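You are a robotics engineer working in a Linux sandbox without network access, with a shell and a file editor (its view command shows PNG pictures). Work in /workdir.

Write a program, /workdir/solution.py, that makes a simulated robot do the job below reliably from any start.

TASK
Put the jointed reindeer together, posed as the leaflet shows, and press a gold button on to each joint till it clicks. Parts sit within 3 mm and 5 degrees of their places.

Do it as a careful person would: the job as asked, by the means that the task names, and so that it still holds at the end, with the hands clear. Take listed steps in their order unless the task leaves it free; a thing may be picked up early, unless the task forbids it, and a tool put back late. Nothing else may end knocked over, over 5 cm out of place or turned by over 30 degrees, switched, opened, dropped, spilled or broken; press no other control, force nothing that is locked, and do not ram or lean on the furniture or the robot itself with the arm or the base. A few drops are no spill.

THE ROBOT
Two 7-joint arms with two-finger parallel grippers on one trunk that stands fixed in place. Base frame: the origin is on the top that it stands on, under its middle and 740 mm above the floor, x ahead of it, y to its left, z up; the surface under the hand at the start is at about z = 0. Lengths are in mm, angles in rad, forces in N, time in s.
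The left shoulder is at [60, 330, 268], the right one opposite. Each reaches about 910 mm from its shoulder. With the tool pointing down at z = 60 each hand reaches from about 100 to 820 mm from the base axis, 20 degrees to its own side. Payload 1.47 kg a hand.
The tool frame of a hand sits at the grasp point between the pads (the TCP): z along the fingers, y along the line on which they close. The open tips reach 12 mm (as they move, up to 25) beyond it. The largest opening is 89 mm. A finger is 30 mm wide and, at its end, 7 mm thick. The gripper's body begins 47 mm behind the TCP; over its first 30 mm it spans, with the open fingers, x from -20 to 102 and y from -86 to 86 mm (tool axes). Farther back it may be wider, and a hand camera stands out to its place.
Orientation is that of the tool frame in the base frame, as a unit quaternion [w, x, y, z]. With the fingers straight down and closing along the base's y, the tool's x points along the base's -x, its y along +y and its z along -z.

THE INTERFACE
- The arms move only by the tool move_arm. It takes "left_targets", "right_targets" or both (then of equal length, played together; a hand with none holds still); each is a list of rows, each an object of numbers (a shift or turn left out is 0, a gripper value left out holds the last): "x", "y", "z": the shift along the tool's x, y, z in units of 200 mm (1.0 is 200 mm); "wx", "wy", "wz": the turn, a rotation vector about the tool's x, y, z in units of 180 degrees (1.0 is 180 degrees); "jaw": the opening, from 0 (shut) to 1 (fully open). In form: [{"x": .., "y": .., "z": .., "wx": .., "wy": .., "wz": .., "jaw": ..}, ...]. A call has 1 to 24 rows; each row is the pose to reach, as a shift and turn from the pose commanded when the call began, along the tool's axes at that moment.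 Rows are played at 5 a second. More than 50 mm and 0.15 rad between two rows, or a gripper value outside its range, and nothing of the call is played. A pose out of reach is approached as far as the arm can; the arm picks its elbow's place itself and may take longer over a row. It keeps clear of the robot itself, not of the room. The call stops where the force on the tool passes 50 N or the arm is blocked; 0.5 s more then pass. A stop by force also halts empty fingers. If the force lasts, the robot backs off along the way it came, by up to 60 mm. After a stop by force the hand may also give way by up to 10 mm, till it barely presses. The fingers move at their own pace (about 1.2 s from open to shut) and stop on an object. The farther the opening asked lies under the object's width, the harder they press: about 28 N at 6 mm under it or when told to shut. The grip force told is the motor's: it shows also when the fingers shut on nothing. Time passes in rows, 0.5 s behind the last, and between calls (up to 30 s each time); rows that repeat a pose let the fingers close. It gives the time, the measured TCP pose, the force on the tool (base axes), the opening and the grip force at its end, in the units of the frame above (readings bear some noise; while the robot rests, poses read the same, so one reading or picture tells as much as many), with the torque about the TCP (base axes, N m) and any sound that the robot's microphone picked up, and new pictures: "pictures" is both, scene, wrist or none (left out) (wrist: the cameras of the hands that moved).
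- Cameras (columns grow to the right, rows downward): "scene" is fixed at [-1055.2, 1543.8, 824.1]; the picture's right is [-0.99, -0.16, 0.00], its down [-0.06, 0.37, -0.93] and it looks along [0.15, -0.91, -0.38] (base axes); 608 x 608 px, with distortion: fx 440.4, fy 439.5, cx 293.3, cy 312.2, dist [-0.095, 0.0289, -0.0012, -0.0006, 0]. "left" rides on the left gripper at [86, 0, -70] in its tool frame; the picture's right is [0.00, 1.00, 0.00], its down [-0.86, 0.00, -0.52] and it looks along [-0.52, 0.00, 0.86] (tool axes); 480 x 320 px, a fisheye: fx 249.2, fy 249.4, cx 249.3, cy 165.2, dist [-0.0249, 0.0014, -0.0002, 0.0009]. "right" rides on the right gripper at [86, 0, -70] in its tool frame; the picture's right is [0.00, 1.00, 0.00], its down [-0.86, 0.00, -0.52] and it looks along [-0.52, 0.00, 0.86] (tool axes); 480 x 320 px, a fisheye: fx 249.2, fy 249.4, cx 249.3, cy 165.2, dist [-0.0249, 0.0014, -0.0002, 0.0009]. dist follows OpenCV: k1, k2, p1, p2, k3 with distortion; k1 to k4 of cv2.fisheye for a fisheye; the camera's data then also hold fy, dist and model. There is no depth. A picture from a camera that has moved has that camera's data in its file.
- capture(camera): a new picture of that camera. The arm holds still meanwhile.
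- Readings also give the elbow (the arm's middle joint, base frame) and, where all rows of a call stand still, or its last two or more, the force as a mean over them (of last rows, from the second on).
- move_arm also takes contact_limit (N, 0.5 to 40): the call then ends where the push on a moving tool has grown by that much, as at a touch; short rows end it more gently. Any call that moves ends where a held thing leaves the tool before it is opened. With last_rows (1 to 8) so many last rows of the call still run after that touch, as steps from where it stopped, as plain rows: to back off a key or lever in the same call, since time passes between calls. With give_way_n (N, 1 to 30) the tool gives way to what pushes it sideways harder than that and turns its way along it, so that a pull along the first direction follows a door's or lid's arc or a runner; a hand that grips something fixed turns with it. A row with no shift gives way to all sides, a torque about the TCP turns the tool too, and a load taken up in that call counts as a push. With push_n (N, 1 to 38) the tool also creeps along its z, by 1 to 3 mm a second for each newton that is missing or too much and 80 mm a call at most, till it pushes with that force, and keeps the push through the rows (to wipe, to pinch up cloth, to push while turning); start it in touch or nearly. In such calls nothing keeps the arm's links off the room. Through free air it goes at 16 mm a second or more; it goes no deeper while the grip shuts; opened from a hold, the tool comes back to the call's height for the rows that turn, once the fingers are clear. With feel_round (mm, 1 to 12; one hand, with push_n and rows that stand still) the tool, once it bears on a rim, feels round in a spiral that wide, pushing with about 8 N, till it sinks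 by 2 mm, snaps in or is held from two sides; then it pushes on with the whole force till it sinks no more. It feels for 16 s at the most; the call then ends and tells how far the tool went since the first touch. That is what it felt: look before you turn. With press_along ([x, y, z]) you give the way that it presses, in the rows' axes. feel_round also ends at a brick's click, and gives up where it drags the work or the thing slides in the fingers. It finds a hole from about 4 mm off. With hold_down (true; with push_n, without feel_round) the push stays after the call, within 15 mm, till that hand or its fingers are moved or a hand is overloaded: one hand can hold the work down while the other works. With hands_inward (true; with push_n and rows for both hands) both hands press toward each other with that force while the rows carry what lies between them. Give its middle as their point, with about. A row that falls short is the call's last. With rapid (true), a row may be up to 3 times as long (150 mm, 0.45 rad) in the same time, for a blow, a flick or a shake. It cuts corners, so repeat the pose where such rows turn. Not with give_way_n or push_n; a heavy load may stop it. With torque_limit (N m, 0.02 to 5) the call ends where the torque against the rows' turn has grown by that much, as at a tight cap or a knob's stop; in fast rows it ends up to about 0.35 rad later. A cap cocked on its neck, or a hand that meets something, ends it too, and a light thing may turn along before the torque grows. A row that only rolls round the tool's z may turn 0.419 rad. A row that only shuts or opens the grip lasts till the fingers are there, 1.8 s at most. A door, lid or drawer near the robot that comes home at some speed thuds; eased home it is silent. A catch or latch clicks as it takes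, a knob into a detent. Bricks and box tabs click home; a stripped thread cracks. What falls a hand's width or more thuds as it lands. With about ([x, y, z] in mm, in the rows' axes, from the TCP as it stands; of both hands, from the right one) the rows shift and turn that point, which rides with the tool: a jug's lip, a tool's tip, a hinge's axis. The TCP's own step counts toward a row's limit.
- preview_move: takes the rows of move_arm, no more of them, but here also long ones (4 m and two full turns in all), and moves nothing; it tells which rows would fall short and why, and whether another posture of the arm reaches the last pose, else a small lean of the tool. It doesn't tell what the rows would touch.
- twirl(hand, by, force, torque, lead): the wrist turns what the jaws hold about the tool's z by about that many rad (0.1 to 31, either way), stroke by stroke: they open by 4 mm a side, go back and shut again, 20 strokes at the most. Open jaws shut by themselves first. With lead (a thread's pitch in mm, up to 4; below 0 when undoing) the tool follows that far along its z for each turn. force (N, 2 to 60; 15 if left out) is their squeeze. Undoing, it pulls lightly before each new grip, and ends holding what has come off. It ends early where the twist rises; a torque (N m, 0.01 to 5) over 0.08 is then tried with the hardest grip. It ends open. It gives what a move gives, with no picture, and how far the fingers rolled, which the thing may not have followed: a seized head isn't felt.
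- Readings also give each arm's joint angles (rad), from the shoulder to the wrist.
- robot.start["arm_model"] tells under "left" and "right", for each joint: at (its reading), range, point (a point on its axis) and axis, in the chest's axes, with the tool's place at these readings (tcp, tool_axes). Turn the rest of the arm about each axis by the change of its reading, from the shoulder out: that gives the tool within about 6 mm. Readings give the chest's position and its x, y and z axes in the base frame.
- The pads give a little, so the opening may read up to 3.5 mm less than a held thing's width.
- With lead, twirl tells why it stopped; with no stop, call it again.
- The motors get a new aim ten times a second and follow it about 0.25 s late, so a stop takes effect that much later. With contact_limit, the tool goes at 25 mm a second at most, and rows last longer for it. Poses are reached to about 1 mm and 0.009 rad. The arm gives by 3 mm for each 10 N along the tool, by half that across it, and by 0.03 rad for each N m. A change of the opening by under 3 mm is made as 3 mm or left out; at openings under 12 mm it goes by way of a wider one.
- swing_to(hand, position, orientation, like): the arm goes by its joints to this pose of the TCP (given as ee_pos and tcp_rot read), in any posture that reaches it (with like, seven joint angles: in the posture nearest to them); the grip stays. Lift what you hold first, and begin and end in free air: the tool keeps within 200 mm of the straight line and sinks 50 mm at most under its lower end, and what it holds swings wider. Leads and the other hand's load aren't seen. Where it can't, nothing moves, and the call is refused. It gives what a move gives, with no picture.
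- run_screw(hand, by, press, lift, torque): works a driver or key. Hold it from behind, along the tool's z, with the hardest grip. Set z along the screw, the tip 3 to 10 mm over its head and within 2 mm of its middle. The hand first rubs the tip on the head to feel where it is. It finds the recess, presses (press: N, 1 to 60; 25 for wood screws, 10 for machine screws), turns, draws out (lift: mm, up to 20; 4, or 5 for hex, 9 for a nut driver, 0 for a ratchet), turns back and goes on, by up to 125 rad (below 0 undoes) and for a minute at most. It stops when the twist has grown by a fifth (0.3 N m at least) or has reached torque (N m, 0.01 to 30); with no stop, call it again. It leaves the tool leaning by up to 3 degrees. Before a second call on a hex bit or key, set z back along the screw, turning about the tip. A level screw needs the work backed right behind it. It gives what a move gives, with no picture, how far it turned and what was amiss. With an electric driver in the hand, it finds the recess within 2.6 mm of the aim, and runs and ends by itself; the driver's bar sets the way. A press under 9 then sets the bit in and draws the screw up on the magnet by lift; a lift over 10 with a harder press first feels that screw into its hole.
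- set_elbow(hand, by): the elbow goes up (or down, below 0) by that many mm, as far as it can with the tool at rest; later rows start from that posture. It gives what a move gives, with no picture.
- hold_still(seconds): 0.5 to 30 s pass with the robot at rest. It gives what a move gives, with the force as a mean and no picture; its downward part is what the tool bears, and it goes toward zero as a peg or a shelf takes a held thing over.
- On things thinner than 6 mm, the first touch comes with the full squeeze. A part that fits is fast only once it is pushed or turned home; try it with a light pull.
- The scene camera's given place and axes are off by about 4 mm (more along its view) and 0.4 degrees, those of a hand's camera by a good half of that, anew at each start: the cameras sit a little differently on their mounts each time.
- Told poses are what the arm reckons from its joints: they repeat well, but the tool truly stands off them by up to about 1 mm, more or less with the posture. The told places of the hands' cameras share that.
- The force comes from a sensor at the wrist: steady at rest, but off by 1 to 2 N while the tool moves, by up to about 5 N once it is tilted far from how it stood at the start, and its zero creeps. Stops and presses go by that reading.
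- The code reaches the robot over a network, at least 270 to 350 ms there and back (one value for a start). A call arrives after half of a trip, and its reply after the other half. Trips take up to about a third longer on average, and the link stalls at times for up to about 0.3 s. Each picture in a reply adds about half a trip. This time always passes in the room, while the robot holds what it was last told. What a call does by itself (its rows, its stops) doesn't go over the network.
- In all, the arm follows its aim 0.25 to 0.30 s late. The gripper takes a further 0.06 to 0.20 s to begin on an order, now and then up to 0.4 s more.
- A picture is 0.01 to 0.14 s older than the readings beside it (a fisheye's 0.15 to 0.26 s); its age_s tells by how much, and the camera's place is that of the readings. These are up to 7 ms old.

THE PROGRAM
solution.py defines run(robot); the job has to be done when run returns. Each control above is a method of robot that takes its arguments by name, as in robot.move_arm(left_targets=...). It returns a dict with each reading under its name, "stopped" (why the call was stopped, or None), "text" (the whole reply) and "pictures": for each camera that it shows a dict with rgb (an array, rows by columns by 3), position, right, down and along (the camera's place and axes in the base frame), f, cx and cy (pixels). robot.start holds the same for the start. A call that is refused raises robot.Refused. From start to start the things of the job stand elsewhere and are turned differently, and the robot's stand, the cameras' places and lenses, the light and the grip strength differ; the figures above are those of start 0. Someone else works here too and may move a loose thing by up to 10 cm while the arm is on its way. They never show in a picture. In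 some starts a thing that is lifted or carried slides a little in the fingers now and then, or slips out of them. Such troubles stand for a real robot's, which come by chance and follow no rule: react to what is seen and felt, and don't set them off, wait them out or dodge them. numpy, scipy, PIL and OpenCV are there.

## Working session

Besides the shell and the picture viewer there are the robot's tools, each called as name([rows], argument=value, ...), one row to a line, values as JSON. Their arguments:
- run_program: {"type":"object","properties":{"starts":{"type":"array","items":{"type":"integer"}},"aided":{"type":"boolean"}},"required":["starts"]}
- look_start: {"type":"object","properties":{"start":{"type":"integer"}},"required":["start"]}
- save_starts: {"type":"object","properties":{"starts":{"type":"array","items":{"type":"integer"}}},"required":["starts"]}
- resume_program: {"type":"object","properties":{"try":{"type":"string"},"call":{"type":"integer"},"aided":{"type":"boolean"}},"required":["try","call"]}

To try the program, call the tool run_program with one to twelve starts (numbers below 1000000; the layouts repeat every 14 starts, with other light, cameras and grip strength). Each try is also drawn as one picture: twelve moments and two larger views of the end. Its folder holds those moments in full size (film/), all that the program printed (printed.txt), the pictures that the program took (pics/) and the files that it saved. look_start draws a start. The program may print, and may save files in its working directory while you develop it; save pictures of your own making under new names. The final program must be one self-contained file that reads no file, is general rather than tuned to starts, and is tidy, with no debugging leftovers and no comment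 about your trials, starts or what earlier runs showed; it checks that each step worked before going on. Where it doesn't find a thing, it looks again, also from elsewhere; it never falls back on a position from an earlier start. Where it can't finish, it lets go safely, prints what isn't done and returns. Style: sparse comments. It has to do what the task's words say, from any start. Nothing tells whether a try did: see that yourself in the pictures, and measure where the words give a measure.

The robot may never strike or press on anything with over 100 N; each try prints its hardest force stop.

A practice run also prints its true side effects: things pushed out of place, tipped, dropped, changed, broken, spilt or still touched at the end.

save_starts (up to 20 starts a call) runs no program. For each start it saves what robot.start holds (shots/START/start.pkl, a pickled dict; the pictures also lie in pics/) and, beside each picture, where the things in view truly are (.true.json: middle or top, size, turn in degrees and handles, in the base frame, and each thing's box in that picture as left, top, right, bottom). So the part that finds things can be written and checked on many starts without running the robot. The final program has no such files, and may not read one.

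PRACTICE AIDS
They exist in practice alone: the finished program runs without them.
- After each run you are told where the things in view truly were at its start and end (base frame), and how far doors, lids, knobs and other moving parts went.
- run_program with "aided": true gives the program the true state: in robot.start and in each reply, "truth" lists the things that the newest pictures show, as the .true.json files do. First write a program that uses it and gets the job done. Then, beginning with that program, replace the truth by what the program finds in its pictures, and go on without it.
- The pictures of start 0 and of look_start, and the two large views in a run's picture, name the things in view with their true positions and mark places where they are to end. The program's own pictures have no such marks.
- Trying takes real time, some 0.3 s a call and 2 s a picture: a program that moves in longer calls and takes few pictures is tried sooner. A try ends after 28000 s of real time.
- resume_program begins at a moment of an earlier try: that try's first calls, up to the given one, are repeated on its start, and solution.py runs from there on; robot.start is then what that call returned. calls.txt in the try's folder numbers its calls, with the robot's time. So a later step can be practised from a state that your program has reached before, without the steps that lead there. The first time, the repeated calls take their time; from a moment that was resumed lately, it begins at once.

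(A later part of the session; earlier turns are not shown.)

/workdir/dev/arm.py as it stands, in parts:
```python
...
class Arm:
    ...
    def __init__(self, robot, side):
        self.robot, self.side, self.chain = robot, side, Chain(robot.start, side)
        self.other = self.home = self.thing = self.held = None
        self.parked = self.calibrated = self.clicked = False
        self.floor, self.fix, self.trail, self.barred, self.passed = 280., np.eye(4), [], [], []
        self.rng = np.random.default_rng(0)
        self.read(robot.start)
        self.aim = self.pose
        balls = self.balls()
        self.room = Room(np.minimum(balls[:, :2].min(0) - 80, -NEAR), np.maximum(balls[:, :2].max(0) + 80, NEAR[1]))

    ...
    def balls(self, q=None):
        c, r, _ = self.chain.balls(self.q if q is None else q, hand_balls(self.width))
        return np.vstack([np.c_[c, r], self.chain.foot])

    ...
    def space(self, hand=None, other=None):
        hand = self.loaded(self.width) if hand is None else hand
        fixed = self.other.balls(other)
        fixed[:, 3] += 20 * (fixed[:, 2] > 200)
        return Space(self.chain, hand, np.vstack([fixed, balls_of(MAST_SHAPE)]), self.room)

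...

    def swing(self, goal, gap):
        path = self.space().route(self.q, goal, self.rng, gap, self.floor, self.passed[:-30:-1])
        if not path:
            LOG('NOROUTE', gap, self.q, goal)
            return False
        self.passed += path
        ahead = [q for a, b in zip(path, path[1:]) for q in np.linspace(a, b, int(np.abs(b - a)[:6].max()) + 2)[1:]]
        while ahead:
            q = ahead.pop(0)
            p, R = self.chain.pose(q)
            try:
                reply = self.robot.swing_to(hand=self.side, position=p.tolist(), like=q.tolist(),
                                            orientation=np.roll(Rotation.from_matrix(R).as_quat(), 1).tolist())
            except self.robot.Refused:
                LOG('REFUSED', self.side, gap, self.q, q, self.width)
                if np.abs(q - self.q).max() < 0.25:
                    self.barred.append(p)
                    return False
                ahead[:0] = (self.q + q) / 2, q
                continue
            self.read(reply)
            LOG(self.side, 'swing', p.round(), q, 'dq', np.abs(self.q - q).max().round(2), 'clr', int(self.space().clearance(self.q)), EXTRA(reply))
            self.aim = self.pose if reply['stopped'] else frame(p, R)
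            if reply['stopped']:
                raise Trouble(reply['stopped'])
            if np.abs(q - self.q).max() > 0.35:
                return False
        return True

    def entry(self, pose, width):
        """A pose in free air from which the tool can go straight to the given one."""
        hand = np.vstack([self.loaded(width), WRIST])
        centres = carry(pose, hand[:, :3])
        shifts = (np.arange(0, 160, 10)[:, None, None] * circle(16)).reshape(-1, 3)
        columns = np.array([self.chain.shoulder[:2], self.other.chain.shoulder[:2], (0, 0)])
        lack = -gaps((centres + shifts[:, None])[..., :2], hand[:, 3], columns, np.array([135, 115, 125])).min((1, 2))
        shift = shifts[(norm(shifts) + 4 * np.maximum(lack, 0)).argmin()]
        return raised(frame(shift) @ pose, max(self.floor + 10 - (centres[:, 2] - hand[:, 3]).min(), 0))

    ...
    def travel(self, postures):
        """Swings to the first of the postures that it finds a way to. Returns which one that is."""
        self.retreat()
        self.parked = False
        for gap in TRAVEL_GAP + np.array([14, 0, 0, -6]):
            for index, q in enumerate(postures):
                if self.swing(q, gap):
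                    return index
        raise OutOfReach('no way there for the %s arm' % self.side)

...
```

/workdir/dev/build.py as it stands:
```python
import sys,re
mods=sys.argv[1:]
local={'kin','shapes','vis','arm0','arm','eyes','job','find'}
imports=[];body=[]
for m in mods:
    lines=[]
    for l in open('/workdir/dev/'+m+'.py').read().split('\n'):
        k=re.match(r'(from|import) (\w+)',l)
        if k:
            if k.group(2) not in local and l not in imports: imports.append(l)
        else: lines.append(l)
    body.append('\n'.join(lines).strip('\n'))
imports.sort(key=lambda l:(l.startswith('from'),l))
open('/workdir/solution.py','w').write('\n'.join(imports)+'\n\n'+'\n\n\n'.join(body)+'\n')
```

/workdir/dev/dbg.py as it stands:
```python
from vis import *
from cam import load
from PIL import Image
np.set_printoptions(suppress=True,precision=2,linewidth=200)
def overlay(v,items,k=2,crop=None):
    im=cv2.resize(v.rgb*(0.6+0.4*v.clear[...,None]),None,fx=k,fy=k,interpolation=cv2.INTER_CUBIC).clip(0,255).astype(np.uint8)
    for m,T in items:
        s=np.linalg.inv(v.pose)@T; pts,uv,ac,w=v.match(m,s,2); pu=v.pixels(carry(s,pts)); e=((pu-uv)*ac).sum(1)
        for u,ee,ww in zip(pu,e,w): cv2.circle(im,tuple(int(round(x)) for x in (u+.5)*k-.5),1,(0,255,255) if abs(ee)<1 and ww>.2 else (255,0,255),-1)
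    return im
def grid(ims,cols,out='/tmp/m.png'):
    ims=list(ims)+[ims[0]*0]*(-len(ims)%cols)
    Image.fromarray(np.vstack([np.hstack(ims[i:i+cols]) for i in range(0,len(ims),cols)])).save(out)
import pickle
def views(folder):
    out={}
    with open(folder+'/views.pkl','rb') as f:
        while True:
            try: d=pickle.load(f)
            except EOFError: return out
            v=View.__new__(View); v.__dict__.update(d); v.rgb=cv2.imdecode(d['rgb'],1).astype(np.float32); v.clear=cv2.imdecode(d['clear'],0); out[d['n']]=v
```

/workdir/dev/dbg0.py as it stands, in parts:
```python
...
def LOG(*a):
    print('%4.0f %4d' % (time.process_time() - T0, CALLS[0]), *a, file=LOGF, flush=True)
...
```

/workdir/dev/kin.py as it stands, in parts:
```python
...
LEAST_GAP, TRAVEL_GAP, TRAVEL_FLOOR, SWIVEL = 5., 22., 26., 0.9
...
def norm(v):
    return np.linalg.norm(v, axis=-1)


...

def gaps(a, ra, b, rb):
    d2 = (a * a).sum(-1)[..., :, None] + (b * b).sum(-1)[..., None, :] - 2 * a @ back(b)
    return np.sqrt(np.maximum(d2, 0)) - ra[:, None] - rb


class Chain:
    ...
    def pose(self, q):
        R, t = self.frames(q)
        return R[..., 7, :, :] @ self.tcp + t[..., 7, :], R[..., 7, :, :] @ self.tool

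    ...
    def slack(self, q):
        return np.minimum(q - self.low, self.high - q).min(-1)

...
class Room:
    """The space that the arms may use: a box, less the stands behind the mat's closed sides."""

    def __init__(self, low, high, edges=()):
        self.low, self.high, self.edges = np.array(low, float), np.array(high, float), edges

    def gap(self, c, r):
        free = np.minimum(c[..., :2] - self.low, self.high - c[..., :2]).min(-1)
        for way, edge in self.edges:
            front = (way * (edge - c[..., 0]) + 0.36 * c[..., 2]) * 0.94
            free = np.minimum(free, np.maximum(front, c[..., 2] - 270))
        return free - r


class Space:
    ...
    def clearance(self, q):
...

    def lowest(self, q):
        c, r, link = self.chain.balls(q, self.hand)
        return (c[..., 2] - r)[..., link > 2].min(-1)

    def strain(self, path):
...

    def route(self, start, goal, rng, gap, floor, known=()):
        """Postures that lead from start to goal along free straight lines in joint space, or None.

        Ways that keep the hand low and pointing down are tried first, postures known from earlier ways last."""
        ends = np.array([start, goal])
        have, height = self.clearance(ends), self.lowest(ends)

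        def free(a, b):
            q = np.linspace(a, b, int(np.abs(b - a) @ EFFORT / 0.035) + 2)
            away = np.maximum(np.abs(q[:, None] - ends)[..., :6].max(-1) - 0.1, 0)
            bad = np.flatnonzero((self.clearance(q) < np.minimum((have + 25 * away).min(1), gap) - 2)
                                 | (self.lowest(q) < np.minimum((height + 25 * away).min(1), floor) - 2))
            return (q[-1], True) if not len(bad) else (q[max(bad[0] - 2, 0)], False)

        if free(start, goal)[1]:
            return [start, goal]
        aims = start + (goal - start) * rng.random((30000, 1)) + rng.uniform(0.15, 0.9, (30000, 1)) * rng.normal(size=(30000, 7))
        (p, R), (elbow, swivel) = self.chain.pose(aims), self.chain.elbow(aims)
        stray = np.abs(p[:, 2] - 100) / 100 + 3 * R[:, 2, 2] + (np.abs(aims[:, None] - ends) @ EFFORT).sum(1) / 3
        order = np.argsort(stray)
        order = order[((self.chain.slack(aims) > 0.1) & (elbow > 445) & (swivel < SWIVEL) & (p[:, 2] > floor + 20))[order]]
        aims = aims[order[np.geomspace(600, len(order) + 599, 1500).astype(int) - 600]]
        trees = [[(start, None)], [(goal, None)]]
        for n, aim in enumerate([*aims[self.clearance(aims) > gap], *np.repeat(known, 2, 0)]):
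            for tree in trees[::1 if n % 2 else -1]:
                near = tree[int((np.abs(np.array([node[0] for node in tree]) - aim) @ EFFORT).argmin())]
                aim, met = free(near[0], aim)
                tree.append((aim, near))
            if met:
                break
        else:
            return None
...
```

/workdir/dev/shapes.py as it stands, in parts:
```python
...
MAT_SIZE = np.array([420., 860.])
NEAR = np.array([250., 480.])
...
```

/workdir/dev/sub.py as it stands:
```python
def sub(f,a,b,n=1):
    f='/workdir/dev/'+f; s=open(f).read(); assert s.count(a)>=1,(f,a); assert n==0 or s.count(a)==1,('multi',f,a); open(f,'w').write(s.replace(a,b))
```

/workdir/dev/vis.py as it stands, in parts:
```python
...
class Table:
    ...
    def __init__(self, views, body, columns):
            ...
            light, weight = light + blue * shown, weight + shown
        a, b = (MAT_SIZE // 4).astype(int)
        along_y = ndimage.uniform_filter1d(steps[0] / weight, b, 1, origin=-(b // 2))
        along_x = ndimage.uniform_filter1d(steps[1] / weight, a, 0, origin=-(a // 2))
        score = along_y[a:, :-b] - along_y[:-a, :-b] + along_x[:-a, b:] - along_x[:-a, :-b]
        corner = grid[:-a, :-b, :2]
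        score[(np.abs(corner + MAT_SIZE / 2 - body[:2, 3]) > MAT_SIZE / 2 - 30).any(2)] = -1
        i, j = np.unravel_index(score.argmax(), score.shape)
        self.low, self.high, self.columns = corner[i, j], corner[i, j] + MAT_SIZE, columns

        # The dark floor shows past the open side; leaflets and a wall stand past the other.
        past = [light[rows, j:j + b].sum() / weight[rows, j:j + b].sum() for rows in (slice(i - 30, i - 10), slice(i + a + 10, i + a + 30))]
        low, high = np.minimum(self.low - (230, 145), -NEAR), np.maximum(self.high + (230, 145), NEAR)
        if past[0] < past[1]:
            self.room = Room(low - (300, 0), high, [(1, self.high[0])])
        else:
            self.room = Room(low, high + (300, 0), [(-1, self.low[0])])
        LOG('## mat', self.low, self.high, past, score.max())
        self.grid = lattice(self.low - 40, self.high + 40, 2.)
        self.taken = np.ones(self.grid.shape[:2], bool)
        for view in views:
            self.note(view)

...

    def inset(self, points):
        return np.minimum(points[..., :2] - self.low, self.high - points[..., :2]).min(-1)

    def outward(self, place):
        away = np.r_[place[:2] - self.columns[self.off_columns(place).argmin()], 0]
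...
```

```bash
cd /workdir/dev; sed -n 290,540p job.py
```

```text
    def clasp(self, arm, goal, width):
        arm.move(backed(goal, 12))
        if arm.lower(goal, 3.) > 2:
            raise Trouble('the fingers met something')
        arm.move(raised(arm.aim, goal[2, 3] - arm.pose[2, 3]))
        arm.move(width=0., hold=1)
        if abs(arm.width / width - 1) > 0.32:
            arm.move(width=max(arm.width, width) + 8)
            raise Trouble('the fingers missed')

    def set_down(self, arm):
        """Lays what the arm holds on a free spot from which it is easy to take."""
        model, table = arm.thing, self.table
        size = max(norm(model.points - model.middle).max(), 24.)
        spots = table.grid[::8, ::8].reshape(-1, 3)
        figure = carry(self.body, self.figure)
        free = np.min([table.leeway(spots, figure), table.distances(figure)[table.cells(spots)], table.inset(spots) - 15], 0) - size
        reach = table.off_columns(spots)
        worker = reach[:, [other.calibrated for other in self.arms] + [False]].min(1)
        cost = (norm(spots - arm.pose[:3, 3]) / 60 + np.maximum(15 - free, 0) + np.maximum(worker - 420, 0) / 10
                + np.maximum([200, 200, 170] - reach, 0).sum(1) / 10)
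        tool = frame(R=pointing(0, laying(arm.held, model)[0]))
        lowest = np.vstack([carry(tool @ arm.held, model.corners), fingertips(tool, arm.width, arm.width)])[:, 2].min()
        tool = flat(*-carry(tool @ arm.held, model.middle)[:2], 0.3 - lowest) @ tool
        options = []
        for _ in range(3):
            spot = spots[cost.argmin()]
            goals = [flat(*spot[:2], 0, heading) @ tool for heading in HEADINGS]
            options += [(cost.min(), [raised(goal, 22), goal]) for goal in goals]
            cost[norm(spots - spot) < 60] = np.inf
        goal = options[arm.enter(arm.plans(options, arm.width + 8))][1][1]
        arm.lower(goal, 3.)
        self.release(arm)

    def release(self, arm):
        self.lead(arm.thing.name, carry(arm.pose @ arm.held, arm.thing.middle))
        arm.thing = None
        arm.move(width=arm.width + 7)
        arm.move(raised(arm.aim, 22), step=8, hold=1)
        arm.trail = arm.trail[:1]

    # The steps

    def make_room(self):
        """Slides the body, by one of its pegs, to where its limbs and the hands have room."""
        table, model = self.table, self.models['body']
        holds = [seat(k) @ grip(self.models[joint[0]], 0) for k, joint in enumerate(JOINTS)]
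        outline = np.vstack([self.figure[::17]] + [fingertips(hold, 22, 30) for hold in holds])
        work = np.array([T[:3, 3] for T in holds + [seat(k) for k in range(6)]])
        moves = np.mgrid[-160:161:8, -120:121:8, -4:5].reshape(3, -1).T * [1, 1, 0.12]

        def moved(points, share=1.):
            turned = points @ back(turn(2, moves[:, 2] * share) @ self.body[:3, :3])
            return turned + (self.body[:3, 3] + moves * [share, share, 0])[:, None]

        own, shape, reach = carry(self.body, model.area), moved(outline), table.off_columns(moved(work)).min(1)
        free = np.min([table.leeway(shape, own), table.inset(shape) + 10, table.off_columns(shape).min(-1) - 63], (0, 2))
        swept = np.hstack([moved(model.points[model.rim][::9], share) for share in (0.25, 0.5, 0.75)])
        cramp = np.maximum(14 - free, 0) ** 2 / 8 + (np.maximum([165, 165, 159] - reach, 0) ** 2).sum(1) / 90
        cost = (cramp + np.maximum(5 - table.leeway(swept, own).min(1), 0) * 4 + norm(moves[:, :2]) / 30
                + 4 * np.abs(moves[:, 2]) + 2.5 * moves.any(1))
        dx, dy, angle = moves[cost.argmin()]
        LOG('## room', dx, dy, angle, cost.min(), free[cost.argmin()], reach[cost.argmin()], 'stay', cost[~moves.any(1)])
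        if not (dx or dy or angle):
            return False
        target = flat(dx, dy, 0) @ self.body @ flat(0, 0, 0, angle)
        holds = [frame((x, y, tip_reach(PEG) + 2), pointing(heading)) for _, x, y, _ in JOINTS for heading in HEADINGS]
        options = [(norm(hold[:2, 3]) / 20, [raised(self.body @ hold, 22), self.body @ hold, target @ hold]) for hold in holds]
        arm, *way = self.choose(lambda arm, _: options * arm.calibrated, PEG + SPARE)
        hold = holds[arm.enter(*way)]
        self.track_body(arm.look())
        self.clasp(arm, self.body @ hold, PEG)
        arm.trail = []
        arm.move(raised(target @ hold, 0.5), step=6)
        self.body, table.taken = target, table.taken & (table.distances(own) > 8)
        arm.move(width=PEG + 10)
        arm.move(raised(arm.aim, 22), step=10)
        arm.trail = [arm.entry(arm.aim, arm.width)]
        return True

    def fit(self, joint):
        """Sets a part on its peg."""
        name = JOINTS[joint][0]
        arm = self.fetch(name, joint)
        arm.enter(arm.plans(self.placings(arm.thing, joint, arm.held), arm.width + 8))
        self.thread(arm, lambda: self.body @ seat(joint), 9.)
        self.release(arm)
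        view = arm.look()
        self.track_body(view)
        if self.measure(joint, view) is None:
            raise Trouble('the %s is not on its peg' % name)
        self.leads[name].pop()
        self.note_fitted(self.fitted | {joint})

    def note_fitted(self, joints):
        self.fitted = joints
        self.models['body'] = self.trunk.less(np.vstack([self.limbs[k] for k in joints])) if joints else self.trunk

    def thread(self, arm, home, depth):
        """Lowers the held thing's hole over a peg that stands out by depth, feeling for it if need be."""
        for dx, dy in PROBES:
            view = arm.look()
            self.track_held(arm, view)
            self.track_body(view)
            goal = home() @ inv(arm.held) @ flat(dx, dy, 0)
            above = raised(goal, depth + 2.5)
            arm.move(above, hold=1)
            miss = flat(*(above - arm.pose)[:2, 3] * 0.7, 0)
            arm.move(miss @ raised(above, -1.5))
            if arm.move(miss @ raised(goal, depth * 0.6), step=0.22, orbit=0.8, contact_limit=4.):
                arm.lower(miss @ raised(goal, 0.3), 1.5)
            left = (arm.pose - goal)[2, 3]
            LOG('## thread', dx, dy, round(left, 1), (arm.pose - goal)[:2, 3])
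            if left < depth * 0.64:
                return goal
            arm.move(raised(arm.aim, 4), hold=1)
        raise Trouble('the %s does not go on to its peg' % arm.thing.name)

    def button(self, joint):
        """Presses a button on to a joint till it clicks."""
        arm = self.fetch('button', joint)
        options = self.placings(arm.thing, joint, arm.held)
        goal = options[arm.enter(arm.plans(options, arm.width + 8))][1][1]
        place = inv(self.body) @ goal @ arm.held
        arm.clicked = False
        self.thread(arm, lambda: self.body @ place, 5.)
        for push in (3.5, 1.5, 1.5, 1.5):
            arm.move(raised(arm.aim, -push), step=1.2)
            LOG('## push', (arm.pose - goal)[:3, 3], arm.force, arm.clicked)
            if arm.clicked or arm.force[2] > 9.5 + 2 * self.setbacks():
                break
        arm.move(raised(arm.aim, (arm.pose - arm.aim)[2, 3] + 0.5))
        if not arm.clicked:
            raise Trouble('the button did not click')
        self.buttoned.add(joint)
        self.release(arm)
        self.leads['button'].pop()

    def straighten(self, joint, angle):
        """Turns a part about its peg."""
        model = self.models[JOINTS[joint][0]]
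        width = GRIPS[model.name][3]
        holds = [raised(grip(model, heading), -1. if 'leg' in model.name else 0.) for heading in (0, np.pi)]

        def poses(hold):
            home = self.body @ seat(joint)
            return [raised(home @ flat(0, 0, 0, angle) @ hold, 22), home @ flat(0, 0, 0, angle) @ hold, home @ hold]

        arm, *way = self.choose(lambda arm, _: [(0, poses(hold)) for hold in holds] * arm.calibrated, width + 9)
        hold = holds[arm.enter(*way)]
        self.track_body(arm.look())
        _, start, end = poses(hold)
        self.clasp(arm, start, width)
        arm.move(end, step=2)
        arm.move(width=width + 7)
        arm.move(raised(arm.aim, 22), step=8)

    def review(self):
        """Looks at the figure, and puts right whatever has shifted."""
        for count in range(10):
            self.lead('body', self.body[:3, 3])
            self.body, _, view = self.find('body')
            self.track_body(view)
            angles = {joint: self.measure(joint, view) for joint in self.fitted}
            self.note_fitted({joint for joint, angle in angles.items() if angle is not None} | self.buttoned)
            crooked = [(joint, angle) for joint, angle in angles.items()
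                       if angle and abs(angle) > np.radians(3.2 if joint in self.buttoned else 2.2)]
            reach = self.table.off_columns(self.body[:3, 3])[:2]
            for arm, distance in zip(self.arms, reach):
                if not arm.calibrated and distance <= max(reach.min(), 520):
                    self.calibrate(arm)
            if crooked:
                self.straighten(*crooked[0])
            elif self.fitted or count > 2 or not self.make_room():
                return
        raise Trouble('the figure does not stay as it is posed')

    def recover(self):
        """Empties the hands and takes them back into free air."""
        for arm in self.arms:
            if arm.parked:
                continue
            if arm.thing:
                arm.move(hold=2, contact_limit=20.)
                if arm.width < 6:
                    self.lead(arm.thing.name, arm.pose[:3, 3])
                    arm.thing = None
            if arm.pose[2, 3] < 55:
                arm.move(raised(arm.aim, 20), step=8)
            arm.trail = [arm.entry(arm.aim, arm.width)]
            if arm.thing:
                self.set_down(arm)

    def let_go(self):
        """Lays down on the spot whatever is still held."""
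        for arm in self.arms:
            if arm.thing:
                arm.lower(raised(arm.aim, -carry(arm.aim @ arm.held, arm.thing.corners)[:, 2].min()), 4.)
                self.release(arm)

    def work(self):
        if self.table is None:
            self.survey()
        self.review()
        for joint in range(6):
            if joint not in self.fitted:
                self.fit(joint)
        for joint in BUTTON_ORDER:
            if joint not in self.buttoned:
                self.review()
                if len(self.fitted) < 6:
                    raise Trouble('a part has come off')
                self.button(joint)
        self.review()

    def setbacks(self):
        return self.failures[len(self.undone())]

    def undone(self):
        return ([JOINTS[k][0] for k in range(6) if k not in self.fitted]
                + ['button on the ' + JOINTS[k][0] for k in range(6) if k not in self.buttoned])


def run(robot):
    LOG(WATCH(robot))
    job, done = Job(robot), False
    LOG(RESUME(job))
    while not done and job.setbacks() < 10:
        try:
            if job.failures:
                job.recover()
            job.work()
            done = True
        except (Trouble, robot.Refused) as trouble:
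            print('Trying again:', trouble)
            LOG('## TROUBLE', trouble)
            job.failures[len(job.undone())] += 1
    for step in [job.recover, job.let_go] * (not done) + [arm.park for arm in job.arms]:
        try:
            step()
        except (Trouble, robot.Refused) as trouble:
            print('While clearing the hands:', trouble)
    print('The reindeer is finished.' if done else 'Not done: ' + ', '.join(job.undone() or ['the pose']))
```

```bash
cd /workdir/dev; cat two.sh; cat fake.py; cat /tmp/off.py; cat /tmp/tb.py; cat e14.py
```

```text
#!/bin/bash
# two.sh "seeds a" "seeds b"
cd /workdir/dev; python3 build.py kin shapes vis arm dbg0 job
python3 sim.py $1 > /tmp/a.txt 2>&1 &
python3 sim.py $2 > /tmp/b.txt 2>&1; wait; cat /tmp/a.txt /tmp/b.txt | uniq -c
import sys,pickle,runpy,os
sys.path.insert(0,'/workdir/dev')
from kin import *
class Refused(Exception): pass
class Fake:
    Refused=Refused
    def __init__(s,k):
        s.start=pickle.load(open('/workdir/shots/%d/start.pkl'%k,'rb')); s.C={a:Chain(s.start,a) for a in SIDES}
        s.q={a:np.array(s.start[a+'_joint angles']) for a in SIDES}; s.w={a:88.8 for a in SIDES}; s.calls=0
        s.aim={a:s.T(a) for a in SIDES}
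        s.mount={a:inv(s.T(a))@frame(p['position'],Rotation.from_matrix(np.c_[p['right'],p['down'],p['along']]).as_matrix()) for a in SIDES for p in [s.start['pictures'][a]]}; s.start.update({k:v for k,v in Fake.reply(s).items() if k!='pictures'})
    def T(s,a): return frame(*s.C[a].pose(s.q[a]))
    def reply(s,text='',stopped=None):
        d=dict(text=text,stopped=stopped,pictures={}); s.calls+=1
        for a in SIDES:
            T=s.T(a); d[a+'_ee_pos']=T[:3,3].tolist(); d[a+'_tcp_rot']=np.roll(Rotation.from_matrix(T[:3,:3]).as_quat(),1).tolist(); d[a+'_joint angles']=s.q[a].tolist(); d[a+'_grip_width']=s.w[a]; d[a+'_ft_force']=[0,0,0]
        return d
    def move_arm(s,**kw):
        for a in SIDES:
            rows=kw.get(a+'_targets')
            if rows:
                assert len(rows)<=24; A=s.aim[a]
                for r in rows:
                    s.aim[a]=A@nudge(np.array([r[k] for k in ('x','y','z','wx','wy','wz')])*np.repeat([200,np.pi],3))
                    s.q[a]=s.C[a].follow(s.q[a],s.aim[a])[0,-1]
                    if 'jaw' in r: s.w[a]=r['jaw']*OPEN
        return s.reply()
    def swing_to(s,hand,position,orientation,like): s.q[hand]=np.array(like); s.aim[hand]=s.T(hand); return s.reply()
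    def preview_move(s,**kw): return s.reply()
    def render(s,pic,a): return pic['rgb']
    def capture(s,camera):
        d=s.reply(); p=dict(s.start['pictures'][camera]); T=s.T(camera)@s.mount[camera]
        p.update(position=T[:3,3],right=T[:3,0],down=T[:3,1],along=T[:3,2]); p['rgb']=s.render(p,camera); d['pictures'][camera]=p; return d
if __name__=='__main__':
    for k in sys.argv[1:]:
        os.makedirs('/tmp/fake/'+k,exist_ok=True); os.chdir('/tmp/fake/'+k); r=Fake(int(k))
        runpy.run_path('/workdir/solution.py')['run'](r); print(k,r.calls)
import glob,re,sys,numpy as np
tot=off=0
for f in sorted(sum([glob.glob(a+'/log.txt') for a in sys.argv[1:]],[])):
    held=False; out=[]; last=None; nr=0
    for l in open(f):
        nr+='NOROUTE' in l
        if '## mat' in l: lo,hi=[np.array(x.split(),float) for x in re.findall(r'\[(.*?)\]',l)[:2]]
        m=re.search(r'(left|right) (move|swing) \[(.*?)\]',l)
        if '## pick' in l and 'free' not in l: held=True; last=None; out.append(999)
        if '## thread' in l or '## found' in l: held=False
        if m and held:
            p=np.array(m.group(3).split(),float)[:2]
            if last is not None:
                P=np.linspace(last,p,10); ins=np.minimum(P-lo,hi-P).min(1); d=np.linalg.norm(p-last); tot+=d; off+=d*(ins<15).mean(); out[-1]=min(out[-1],ins.min())
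            last=p
    print(f.split('/')[-2][-8:],'nr',nr,[int(x) for x in out if x<15],end='; ')
print(tot,off/tot)
import sys,time; sys.path.insert(0,'/workdir/dev')
from dbg import *
V=views('/workdir/runs/'+sys.argv[1]); M=[Button(k) for k in range(3)]; ims=[]
for n in map(int,sys.argv[2].split(',')):
    v=V[n]; t=time.time(); F=[(s,p,k) for k,m in enumerate(M) for s,p,_ in detect([m],v,(-100,-900),(450,500),14)]; F.sort(key=lambda f:-f[0]); done=[]
    for s,p,k in F:
        if s<0.5 or any(norm(p[:2,3]-d)<10 for d in done): continue
        done.append(p[:2,3]); sur=(norm(v.tints(p[:3,3]+19*circle(16))[0])>.3).mean()
        if s-.15*sur<.5 or (len(sys.argv)>4 and norm(p[:2,3]-eval(sys.argv[4]))>12): continue
        sc={kk:round(float(ss),2) for ss,pp,kk in F[::-1] if norm(p[:2,3]-pp[:2,3])<10}
        k,p=(k,p) if len(sys.argv)<4 else next(((kk,pp) for ss,pp,kk in F if kk==int(sys.argv[3]) and norm(p[:2,3]-pp[:2,3])<10),(k,p)); im=overlay(v,[(M[k],p)],5); u=(v.project(p[:3,3])*5).astype(int); im=np.pad(im,((80,80),(80,80),(0,0)))[u[1]:u[1]+160,u[0]:u[0]+160].copy()
        if im.shape[:2]!=(160,160): continue
        cv2.putText(im,'%d k%d %.2f'%(n,k,s-.15*sur),(2,12),0,.45,(255,255,255)); cv2.putText(im,' '.join('%.2f'%sc.get(i,0) for i in range(3)),(2,154),0,.45,(255,255,255)); ims.append(im)
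    print(n,'%.1f'%(time.time()-t),end='; ')
grid(ims,9)
from job import *
CHANCE = 0.5
def RESUME(job):
    robot = job.arms[0].robot
    rng, f, seen = np.random.default_rng(int(abs(robot.start['pictures']['left']['f']) * 1000)), robot.swing_to, {}
    pick = job.pick
    def picked(arm, model, *a):
        pick(arm, model, *a)
        key = len(job.undone())
        seen['arm'] = key not in seen and rng.random() < CHANCE
        seen[key] = 1
    job.pick = picked
    def g(hand, **k):
        arm = job.arms[SIDES.index(hand)]
        if not arm.thing or not seen.get('arm') or (k['position'][2] > 70 and rng.random() < 0.6):
            return f(hand=hand, **k)
        q = arm.q + (np.array(k['like']) - arm.q) * rng.random()
        p, R = arm.chain.pose(q)
        f(hand=hand, position=p.tolist(), like=q.tolist(), orientation=np.roll(Rotation.from_matrix(R).as_quat(), 1).tolist())
        seen['arm'] = False
        robot.move_arm(**{hand + '_targets': [{'jaw': (arm.width + 4) / OPEN}] * 3})
        d = robot.move_arm(**{hand + '_targets': [{'jaw': 0}] * 2})
        LOG('## INJECT', arm.thing.name, p, R[2, 2])
        return dict(d, stopped='injected drop of the ' + arm.thing.name)
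    robot.swing_to = g
```

```bash
cd /workdir/dev; cat sim.py; cat brief.sh; cat story.sh; cat dbg.py
```

```text
import os; os.environ['OMP_NUM_THREADS']='1'; os.environ['OPENBLAS_NUM_THREADS']='1'
from fake import *
from vis import *
from lay import layout
import cam,glob,time
cv2.setNumThreads(1)
PL={n:Plate(n) for n in DRAWINGS}
g=np.mgrid[-100:100:.25,-100:100:.25,0:1].transpose(1,2,3,0)[:,:,0]
if os.path.exists('/tmp/tex.pkl'): TEX=pickle.load(open('/tmp/tex.pkl','rb'))
else:
    TEX={n:np.vstack([m.colour_at(g[i:i+50]) for i in range(0,800,50)]).astype(np.uint8) for n,m in PL.items()}; pickle.dump(TEX,open('/tmp/tex.pkl','wb'))
def centre(n):
    P=np.vstack([p for _,p in PL[n].solid]); return np.r_[(P.max(0)+P.min(0))/2,0]
def real(k):
    L=layout(k)
    for f in glob.glob('/workdir/runs/012*/views.pkl'):
        if int(f.split('start')[1].split('/')[0])%14==k:
            for d in pickle.load(open(f,'rb')):
                for t in d['truth']:
                    if 'button' in t['name'] and all(norm(np.array(t['centre'])-u['centre'])>5 for u in L): L.append(t)
    th=[];rests=[]
    for t in L:
        n=t['name'].replace('reindeer ','').replace('snap ',''); T=flat(*t['centre'][:2],0,np.radians(t['yaw']))
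        if n in PL: th.append([n,raised(T,4 if n=='body' else 16)@frame(-centre(n))])
        elif n=='button': th.append([n,raised(T,8.3)])
        elif 'rest' in n: rests.append((T,np.array(t['size'][:2])/2))
    W=flat(350,-45,0,np.pi) if k==1 else flat(0,0 if k in (2,5,6,8,10,12) else -305 if k==4 else -405,0)
    return th,rests,W
COL=np.array([[60,330],[60,-330],[0,0.]])
def rdist(r,p): return norm(np.maximum(np.abs(carry(inv(r[0]),np.r_[p[:2],0])[:2])-r[1],0))
def make(seed):
    rng=np.random.default_rng(seed); U=rng.uniform
    while True:
        if seed<14: th,rests,W=real(seed)
        else:
            W=[flat(0,0,0),flat(0,-405,0),flat(0,-405,0),flat(0,-305,0),flat(0,-200,0),flat(350,-45,0,np.pi),flat(350,300,0,np.pi)][seed%7]
            B=W@flat(U(140,220),U(-25,45),4,-np.pi/2+U(-.6,.6)); A=W@flat(U(150,280),U(250,315),0,U(-.6,.6)); H=W@flat(U(130,285),U(-260,-195),0,U(-.6,.6))
            th=[['body',B]]+[[n,A@flat(0,y,16,-np.pi/2)@frame(-centre(n))] for n,y in (('hind leg',86),('foreleg',29),('hind leg',-29),('foreleg',-86))]
            th+=[[n,H@flat(x,y,16,-np.pi/2)@frame(-centre(n))] for n,x,y in (('head',3,-40),('tail',-12,56))]
            rests=[(A,np.array([45,105])),(H,np.array([45,80]))]
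        B=[t[1] for t in th if t[0]=='body'][0]; obs=rests+[(B,np.array([82,36]))]
        if seed>=14 and min(rdist(r,c) for r in obs for c in COL)<65: continue
        while sum(t[0]=='button' for t in th)<6:
            p=carry(W,(U(-22,175),U(-270,280),8.3))
            if abs(carry(inv(W),p)[1])>65 and min(rdist(r,p) for r in obs)>25 and norm(COL-p[:2]).min()>76 and all(norm(t[1][:3,3]-p)>33 for t in th): th.append(['button',frame(p)])
        return th,rests,W
class Sim(Fake):
    def __init__(s,seed):
        super().__init__(seed if seed<14 else [10,0,3,4,4,1,1][seed%7]); s.th,s.rests,s.W=make(seed); s.held={a:None for a in SIDES}; s.snapped=[]; s.rng=np.random.default_rng(seed)
        p=dict(s.start['pictures']['left'],right=[1,0,0],down=[0,1,0],along=[0,0,1]); p['dist']=np.array(p['dist']); s.rays=cam.ray(p,np.dstack(np.indices((320,480))[::-1])).reshape(-1,3).astype(np.float32)
        s.fix={a:nudge(s.rng.normal(size=6)*np.repeat([1.2,.003],3)) for a in SIDES}; s.body=[t for t in s.th if t[0]=='body'][0]; s.log=open('sim.txt','w'); print([(a,f[:3,3].round(2),(spin_of(f)*1000).round(1)) for a,f in s.fix.items()],file=s.log)
    def render(s,pic,a):
        C=s.T(a)@s.mount[a]@s.fix[a]
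        def hit(T,sel=slice(None)):
            L=(inv(T)@C).astype(np.float32); d=s.rays[sel]@L[:3,:3].T; return L[:2,3]+d[:,:2]*(L[2,3]/np.maximum(-d[:,2:],1e-3))
        p=hit(s.W); im=np.full((len(p),3),200.); im[p[:,0]<-47]=70; im[(p[:,0]>-35)&(p[:,0]<385)&(p[:,1]>-405)&(p[:,1]<455)]=(105,113,122)
        for T,h in s.rests: im[(np.abs(hit(raised(T,5)))<h).all(1)]=(195,158,112)
        for n,T in sorted(s.th,key=lambda t:t[1][2,3]):
            c=carry(inv(C),T[:3,3]); sel=np.flatnonzero(s.rays@c/norm(c)>np.cos(np.arcsin(min((14 if n=='button' else 105)/norm(c),1))))
            if n=='button':
                for z in np.linspace(-8.3,0,9): im[sel[norm(hit(T@frame((0,0,z)),sel))<7]]=(200,150,70) if z==0 else (120,85,35)
            else:
                i=np.clip(((hit(T,sel)+100)*4).round(),0,799).astype(int); c=TEX[n][i[:,0],i[:,1]]; im[sel[c.any(1)]]=c[c.any(1)]
        return (cv2.GaussianBlur(im.reshape(320,480,3),(0,0),.8)+s.rng.normal(size=(320,480,1))*2).clip(0,255).astype(np.uint8)
    def reply(s,**kw):
        for a,h in s.held.items():
            if h: h[0][1]=s.T(a)@h[1]
        return super().reply(**kw)
    def swing_to(s,**kw):
        a=kw['hand']; h=s.held[a]
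        if h and os.environ.get('SLIDE') and h[0][0]!='button' and len(h)==2:
            v=np.array([s.rng.uniform(-4,4),0,s.rng.uniform(-4,1),0,s.rng.uniform(-.15,.15)*(s.rng.random()<.5),s.rng.uniform(-.06,.06)]); print('slide',h[0][0],v.round(2),file=s.log)
            s.held[a]=(h[0],frame((0,0,23))@nudge(v)@frame((0,0,-23))@h[1],1)
        return super().swing_to(**kw)
    def move_arm(s,**kw):
        a=[a for a in SIDES if a+'_targets' in kw][0]; w0=s.w[a]; super().move_arm(**kw); s.calls-=1; text=''; T=s.T(a); h=s.held[a]
        if s.w[a]==0 and w0>0:
            for t in s.th:
                for x,y,z,w in ([(j[1],j[2],5,5) for j in JOINTS] if t[0]=='body' else [(*e[:2],0,e[3]) for e in [GRIPS[t[0]]]+ENDS.get(t[0],[])]):
                    c=carry(inv(T)@t[1],(x,y,z))
                    if abs(c[0])<16 and abs(c[1])<(w0-w)/2 and 10<c[2]<tip_reach(w): s.held[a]=(t,flat(0,-c[1],0)@inv(T)@t[1]); s.w[a]=w
        elif h:
            n,P=h[0]; on=min(norm(carry(s.body[1],(j[1],j[2],0))[:2]-P[:2,3]) for j in JOINTS)<1.4
            if s.w[a]>w0: print('release',n,'%.2f'%min(norm(carry(s.body[1],(j[1],j[2],0))[:2]-P[:2,3]) for j in JOINTS),file=s.log,flush=True); s.held[a]=None; h[0][1]=flat(*P[:2,3],(8.3+8*on) if n=='button' else 4+4*on,yaw_of(P))
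            elif n=='button' and on and P[2,3]<15: text='heard: snap'; s.snapped.append(1)
        return s.reply(text=text)
if __name__=='__main__':
    for k in sys.argv[1:]:
        os.system('rm -rf /tmp/fake/'+k); os.makedirs('/tmp/fake/'+k,exist_ok=True); os.chdir('/tmp/fake/'+k); r=Sim(int(k)); t=time.time(); print('--- seed',k)
        open('things.txt','w').write('\n'.join('%s %s %d'%(n,T[:2,3].round(),np.degrees(yaw_of(T))) for n,T in r.th))
        runpy.run_path('/workdir/solution.py')['run'](r); print('    calls',r.calls,'snaps',len(r.snapped),'cpu %d'%(time.time()-t),flush=True)
#!/bin/bash
# one line per run: threading results, troubles
for r in "$@"; do d=/workdir/runs/$r; echo "$r cpu $(tail -1 $d/log.txt | cut -c1-4) refused $(grep -c REFUSED $d/log.txt) noroute $(grep -c NOROUTE $d/log.txt) thread: $(grep '## thread' $d/log.txt | awk '{printf "%s ", $7}')"; grep -E "TROUBLE|heard: [^s]" $d/log.txt | cut -c6-260; grep "## held" $d/log.txt | tr -d '[]' | awk '($5*$5+$6*$6+$7*$7>3.5 || $11*$11+$12*$12>4 || $13<0.6)' | cut -c6-100; python3 /workdir/dev/ang.py $r | tail -1; done
#!/bin/bash
# what happened from each injected drop till the next threading
awk '/## INJECT|left the tool;.*now/{f=1} f&&/## (INJECT|TROUBLE|found [^b]|found bu|pick)/{print} /## thread/{f=0}' /workdir/runs/$1/log.txt | grep -v "injected" | sed -E 's/ +/ /g; s/tilt \[ ?-?0\. -?0\.\]//g; s/## //; s/(\.[0-9])[0-9]+/\1/g; s/\[ /[/g' | cut -d' ' -f2- | cut -c1-120
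from vis import *
from cam import load
from PIL import Image
np.set_printoptions(suppress=True,precision=2,linewidth=200)
def overlay(v,items,k=2,crop=None):
    im=cv2.resize(v.rgb*(0.6+0.4*v.clear[...,None]),None,fx=k,fy=k,interpolation=cv2.INTER_CUBIC).clip(0,255).astype(np.uint8)
    for m,T in items:
        s=np.linalg.inv(v.pose)@T; pts,uv,ac,w=v.match(m,s,2); pu=v.pixels(carry(s,pts)); e=((pu-uv)*ac).sum(1)
        for u,ee,ww in zip(pu,e,w): cv2.circle(im,tuple(int(round(x)) for x in (u+.5)*k-.5),1,(0,255,255) if abs(ee)<1 and ww>.2 else (255,0,255),-1)
    return im
def grid(ims,cols,out='/tmp/m.png'):
    ims=list(ims)+[ims[0]*0]*(-len(ims)%cols)
    Image.fromarray(np.vstack([np.hstack(ims[i:i+cols]) for i in range(0,len(ims),cols)])).save(out)
import pickle
def views(folder):
    out={}
    with open(folder+'/views.pkl','rb') as f:
        while True:
            try: d=pickle.load(f)
            except EOFError: return out
            v=View.__new__(View); v.__dict__.update(d); v.rgb=cv2.imdecode(d['rgb'],1).astype(np.float32); v.clear=cv2.imdecode(d['clear'],0); out[d['n']]=v
```

```bash
cd /workdir/dev; cp job.py job_v31.py; cp kin.py kin_v31.py; cp arm.py arm_v31.py; cp vis.py vis_v31.py; cat > /tmp/ed.py <<'EOF'
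import sys; sys.path.insert(0,'/workdir/dev')
from sub import sub
sub('kin.py','''    """The space that the arms may use: a box, less the stands behind the mat's closed sides."""

    def __init__(self, low, high, edges=()):
        self.low, self.high, self.edges = np.array(low, float), np.array(high, float), edges

    def gap(self, c, r):
        free = np.minimum(c[..., :2] - self.low, self.high - c[..., :2]).min(-1)
''','''    """The space that the arms may use: a box round the mat, less the stands behind the mat's closed sides."""

    def __init__(self, box, mat=None, edges=()):
        self.box, self.mat, self.edges = box, mat or box, edges

    def gap(self, c, r):
        free = inset(self.box, c)
''')
sub('kin.py','''def gaps(a, ra, b, rb):''','''def inset(box, points):
    return np.minimum(points[..., :2] - box[0], box[1] - points[..., :2]).min(-1)


def gaps(a, ra, b, rb):''')
sub('kin.py','''    def lowest(self, q):
        c, r, link = self.chain.balls(q, self.hand)
        return (c[..., 2] - r)[..., link > 2].min(-1)
''','''    def margins(self, q):
        """Clearance, height over the table, and how far the tool is inside the mat's edge."""
        c, r, link = self.chain.balls(q, self.hand)
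        return np.c_[self.clearance(q), (c[..., 2] - r)[..., link > 2].min(-1), inset(self.room.mat, self.chain.pose(q)[0])]
''')
sub('kin.py','''    def route(self, start, goal, rng, gap, floor, known=()):
        """Postures that lead from start to goal along free straight lines in joint space, or None.
''','''    def route(self, start, goal, rng, wanted, known):
        """Postures that lead from start to goal along straight lines in joint space with the wanted margins, or None.
''')
sub('kin.py','''        have, height = self.clearance(ends), self.lowest(ends)
''','''        have = self.margins(ends)
''')
sub('kin.py','''            away = np.maximum(np.abs(q[:, None] - ends)[..., :6].max(-1) - 0.1, 0)
            bad = np.flatnonzero((self.clearance(q) < np.minimum((have + 25 * away).min(1), gap) - 2)
                                 | (self.lowest(q) < np.minimum((height + 25 * away).min(1), floor) - 2))
''','''            away = np.maximum(np.abs(q[:, None] - ends)[..., :6].max(-1, keepdims=True) - 0.1, 0)
            bad = np.flatnonzero((self.margins(q) < np.minimum((have + 25 * away).min(1), wanted) - 2).any(1))
''')
sub('kin.py','''        order = order[((self.chain.slack(aims) > 0.1) & (elbow > 445) & (swivel < SWIVEL) & (p[:, 2] > floor + 20))[order]]
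''','''        order = order[((self.chain.slack(aims) > 0.1) & (elbow > 445) & (swivel < SWIVEL) & (p[:, 2] > wanted[1] + 20)
                       & (inset(self.room.mat, p) > wanted[2]))[order]]
''')
sub('kin.py','aims[self.clearance(aims) > gap]','aims[self.clearance(aims) > wanted[0]]')
sub('arm.py','Room(np.minimum(balls[:, :2].min(0) - 80, -NEAR), np.maximum(balls[:, :2].max(0) + 80, NEAR[1]))','Room((np.minimum(balls[:, :2].min(0) - 80, -NEAR), np.maximum(balls[:, :2].max(0) + 80, NEAR[1])))')
sub('arm.py','''    def swing(self, goal, gap):
        path = self.space().route(self.q, goal, self.rng, gap, self.floor, self.passed[:-30:-1])
''','''    def swing(self, goal, gap, border):
        """Goes to a posture. What the hand holds stays over the mat, so that it cannot fall to the floor."""
        path = self.space().route(self.q, goal, self.rng, (gap, self.floor, border if self.thing else -np.inf), self.passed[:-30:-1])
''')
sub('arm.py',"LOG('NOROUTE', gap, self.q, goal)","LOG('NOROUTE', gap, border if self.thing else '-', self.q, goal)")
sub('arm.py','''        for gap in TRAVEL_GAP + np.array([14, 0, 0, -6]):
            for index, q in enumerate(postures):
                if self.swing(q, gap):''','''        for more, border in ((14, 45), (0, 45), (0, 20), (-6, 0), (-6, -np.inf)):
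            for index, q in enumerate(postures):
                if self.swing(q, TRAVEL_GAP + more, border):''')
sub('arm.py','''        shift = shifts[(norm(shifts) + 4 * np.maximum(lack, 0)).argmin()]
''','''        overhang = (25 - inset(self.room.mat, pose[:3, 3] + shifts)) * (pose[2, 3] < 70)
        shift = shifts[(norm(shifts) + 4 * np.maximum(lack, 0) + 3 * np.maximum(overhang, 0)).argmin()]
''')
sub('vis.py','''        self.low, self.high, self.columns = corner[i, j], corner[i, j] + MAT_SIZE, columns
''','''        self.mat = self.low, self.high = corner[i, j], corner[i, j] + MAT_SIZE
        self.columns = columns
''')
sub('vis.py','Room(low - (300, 0), high, [(1','Room((low - (300, 0), high), self.mat, [(1')
sub('vis.py','Room(low, high + (300, 0), [(-1','Room((low, high + (300, 0)), self.mat, [(-1')
sub('vis.py','''    def inset(self, points):
        return np.minimum(points[..., :2] - self.low, self.high - points[..., :2]).min(-1)

''','')
sub('job.py','table.inset(spots)','inset(table.mat, spots)')
sub('job.py','table.inset(shape)','inset(table.mat, shape)')
EOF
python3 /tmp/ed.py; bash two.sh "5 0" "6 12"; python3 /tmp/off.py /tmp/fake/{0,5,6,12}
```

```text
      1 --- seed 5
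      1 The reindeer is finished.
      1     calls 518 snaps 12 cpu 151
      1 --- seed 0
      1 The reindeer is finished.
      1     calls 459 snaps 12 cpu 119
      1 --- seed 6
      1 The reindeer is finished.
      1     calls 518 snaps 12 cpu 112
      1 --- seed 12
      1 The reindeer is finished.
      1     calls 539 snaps 12 cpu 153
0 nr 4 [12]; 12 nr 9 []; 5 nr 10 []; 6 nr 0 []; 19785.296639901393 0.00030356701798573327
```

```bash
cd /workdir/dev; grep -h NOROUTE /tmp/fake/{0,5,12}/log.txt | cut -c1-140; bash two.sh "8 1" "2 10 3"; python3 /tmp/off.py /tmp/fake/{1,2,3,8,10}
```

```text
  73  276 NOROUTE 36.0 45 [ 0.38  0.58  1.86  2.77  2.28 -0.76  1.43] [-1.57  0.63  1.72  2.67  2.22 -0.82  0.39]
  79  276 NOROUTE 36.0 45 [ 0.38  0.58  1.86  2.77  2.28 -0.76  1.43] [-1.57  0.64  1.72  2.67  2.22 -0.83 -0.13]
  84  276 NOROUTE 36.0 45 [ 0.38  0.58  1.86  2.77  2.28 -0.76  1.43] [-1.57  0.64  1.72  2.67  2.21 -0.83 -0.65]
  90  276 NOROUTE 36.0 45 [ 0.38  0.58  1.86  2.77  2.28 -0.76  1.43] [-1.6   0.45  1.68  2.63  2.41 -0.7   0.18]
  75  332 NOROUTE 36.0 - [-0.11  0.13  1.1   2.05  0.14  1.2  -2.21] [ 1.8  -0.51  0.92  2.87 -0.1   0.89  2.15]
  79  332 NOROUTE 36.0 - [-0.11  0.13  1.1   2.05  0.14  1.2  -2.21] [ 2.04 -0.4   0.64  2.86 -0.3   0.92  2.31]
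  83  332 NOROUTE 36.0 - [-0.11  0.13  1.1   2.05  0.14  1.2  -2.21] [ 2.23 -0.36  0.44  2.85 -0.4   0.94  2.39]
  87  332 NOROUTE 36.0 - [-0.11  0.13  1.1   2.05  0.14  1.2  -2.21] [ 2.47 -0.33  0.18  2.84 -0.5   0.98  2.47]
  92  332 NOROUTE 22.0 - [-0.11  0.13  1.1   2.05  0.14  1.2  -2.21] [ 1.8  -0.51  0.92  2.87 -0.1   0.89  2.15]
  96  332 NOROUTE 22.0 - [-0.11  0.13  1.1   2.05  0.14  1.2  -2.21] [ 2.04 -0.4   0.64  2.86 -0.3   0.92  2.31]
 100  332 NOROUTE 22.0 - [-0.11  0.13  1.1   2.05  0.14  1.2  -2.21] [ 2.23 -0.36  0.44  2.85 -0.4   0.94  2.39]
 110  339 NOROUTE 36.0 - [ 2.47 -0.33  0.18  2.84 -0.5   0.98  2.47] [ 1.23 -0.5   0.03  3.05  0.03  0.59  2.47]
 114  339 NOROUTE 36.0 - [ 2.47 -0.33  0.18  2.84 -0.5   0.98  2.47] [ 1.08 -0.51  0.24  3.05  0.21  0.6   2.35]
 118  339 NOROUTE 36.0 - [ 2.47 -0.33  0.18  2.84 -0.5   0.98  2.47] [ 1.03 -0.52  0.3   3.05  0.26  0.61  2.48]
  73  286 NOROUTE 36.0 - [ 0.05 -0.98 -0.06  2.54  0.03  1.45 -0.59] [ 1.65 -0.64  0.84  2.8   0.41  1.15  2.59]
 110  460 NOROUTE 36.0 - [ 1.63 -0.25 -0.76  2.34  0.15  1.03 -1.81] [ 1.99 -0.57  0.52  2.87  0.08  1.01  2.36]
 114  460 NOROUTE 36.0 - [ 1.63 -0.25 -0.76  2.34  0.15  1.03 -1.81] [ 2.2  -0.52  0.29  2.87 -0.06  1.01  2.47]
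 117  460 NOROUTE 36.0 - [ 1.63 -0.25 -0.76  2.34  0.15  1.03 -1.81] [ 2.44 -0.5   0.04  2.86 -0.2   1.02  2.59]
 121  460 NOROUTE 36.0 - [ 1.63 -0.25 -0.76  2.34  0.15  1.03 -1.81] [ 2.69 -0.51 -0.23  2.86 -0.34  1.05  2.7 ]
 130  481 NOROUTE 36.0 45 [ 0.35  0.56  1.9   2.79  2.3  -0.75  0.57] [ 0.28  0.64  1.1   2.12  2.37 -0.87  2.57]
 134  481 NOROUTE 36.0 45 [ 0.35  0.56  1.9   2.79  2.3  -0.75  0.57] [ 0.29  0.63  1.09  2.11  2.38 -0.86 -2.15]
 138  481 NOROUTE 36.0 45 [ 0.35  0.56  1.9   2.79  2.3  -0.75  0.57] [ 0.28  0.63  1.1   2.12  2.38 -0.87 -2.67]
 142  481 NOROUTE 36.0 45 [ 0.35  0.56  1.9   2.79  2.3  -0.75  0.57] [ 0.45  0.51  0.86  2.08  2.59 -0.78  2.37]
      1 --- seed 8
      1 The reindeer is finished.
      1     calls 518 snaps 12 cpu 119
      1 --- seed 1
      1 The reindeer is finished.
      1     calls 437 snaps 12 cpu 77
      1 --- seed 2
      1 The reindeer is finished.
      1     calls 506 snaps 12 cpu 97
      1 --- seed 10
      1 The reindeer is finished.
      1     calls 525 snaps 12 cpu 103
      1 --- seed 3
      1 The reindeer is finished.
      1     calls 515 snaps 12 cpu 265
1 nr 0 []; 10 nr 0 []; 2 nr 0 [12]; 3 nr 11 [-38]; 8 nr 6 []; 22869.652151042596 0.008661218717792438
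```

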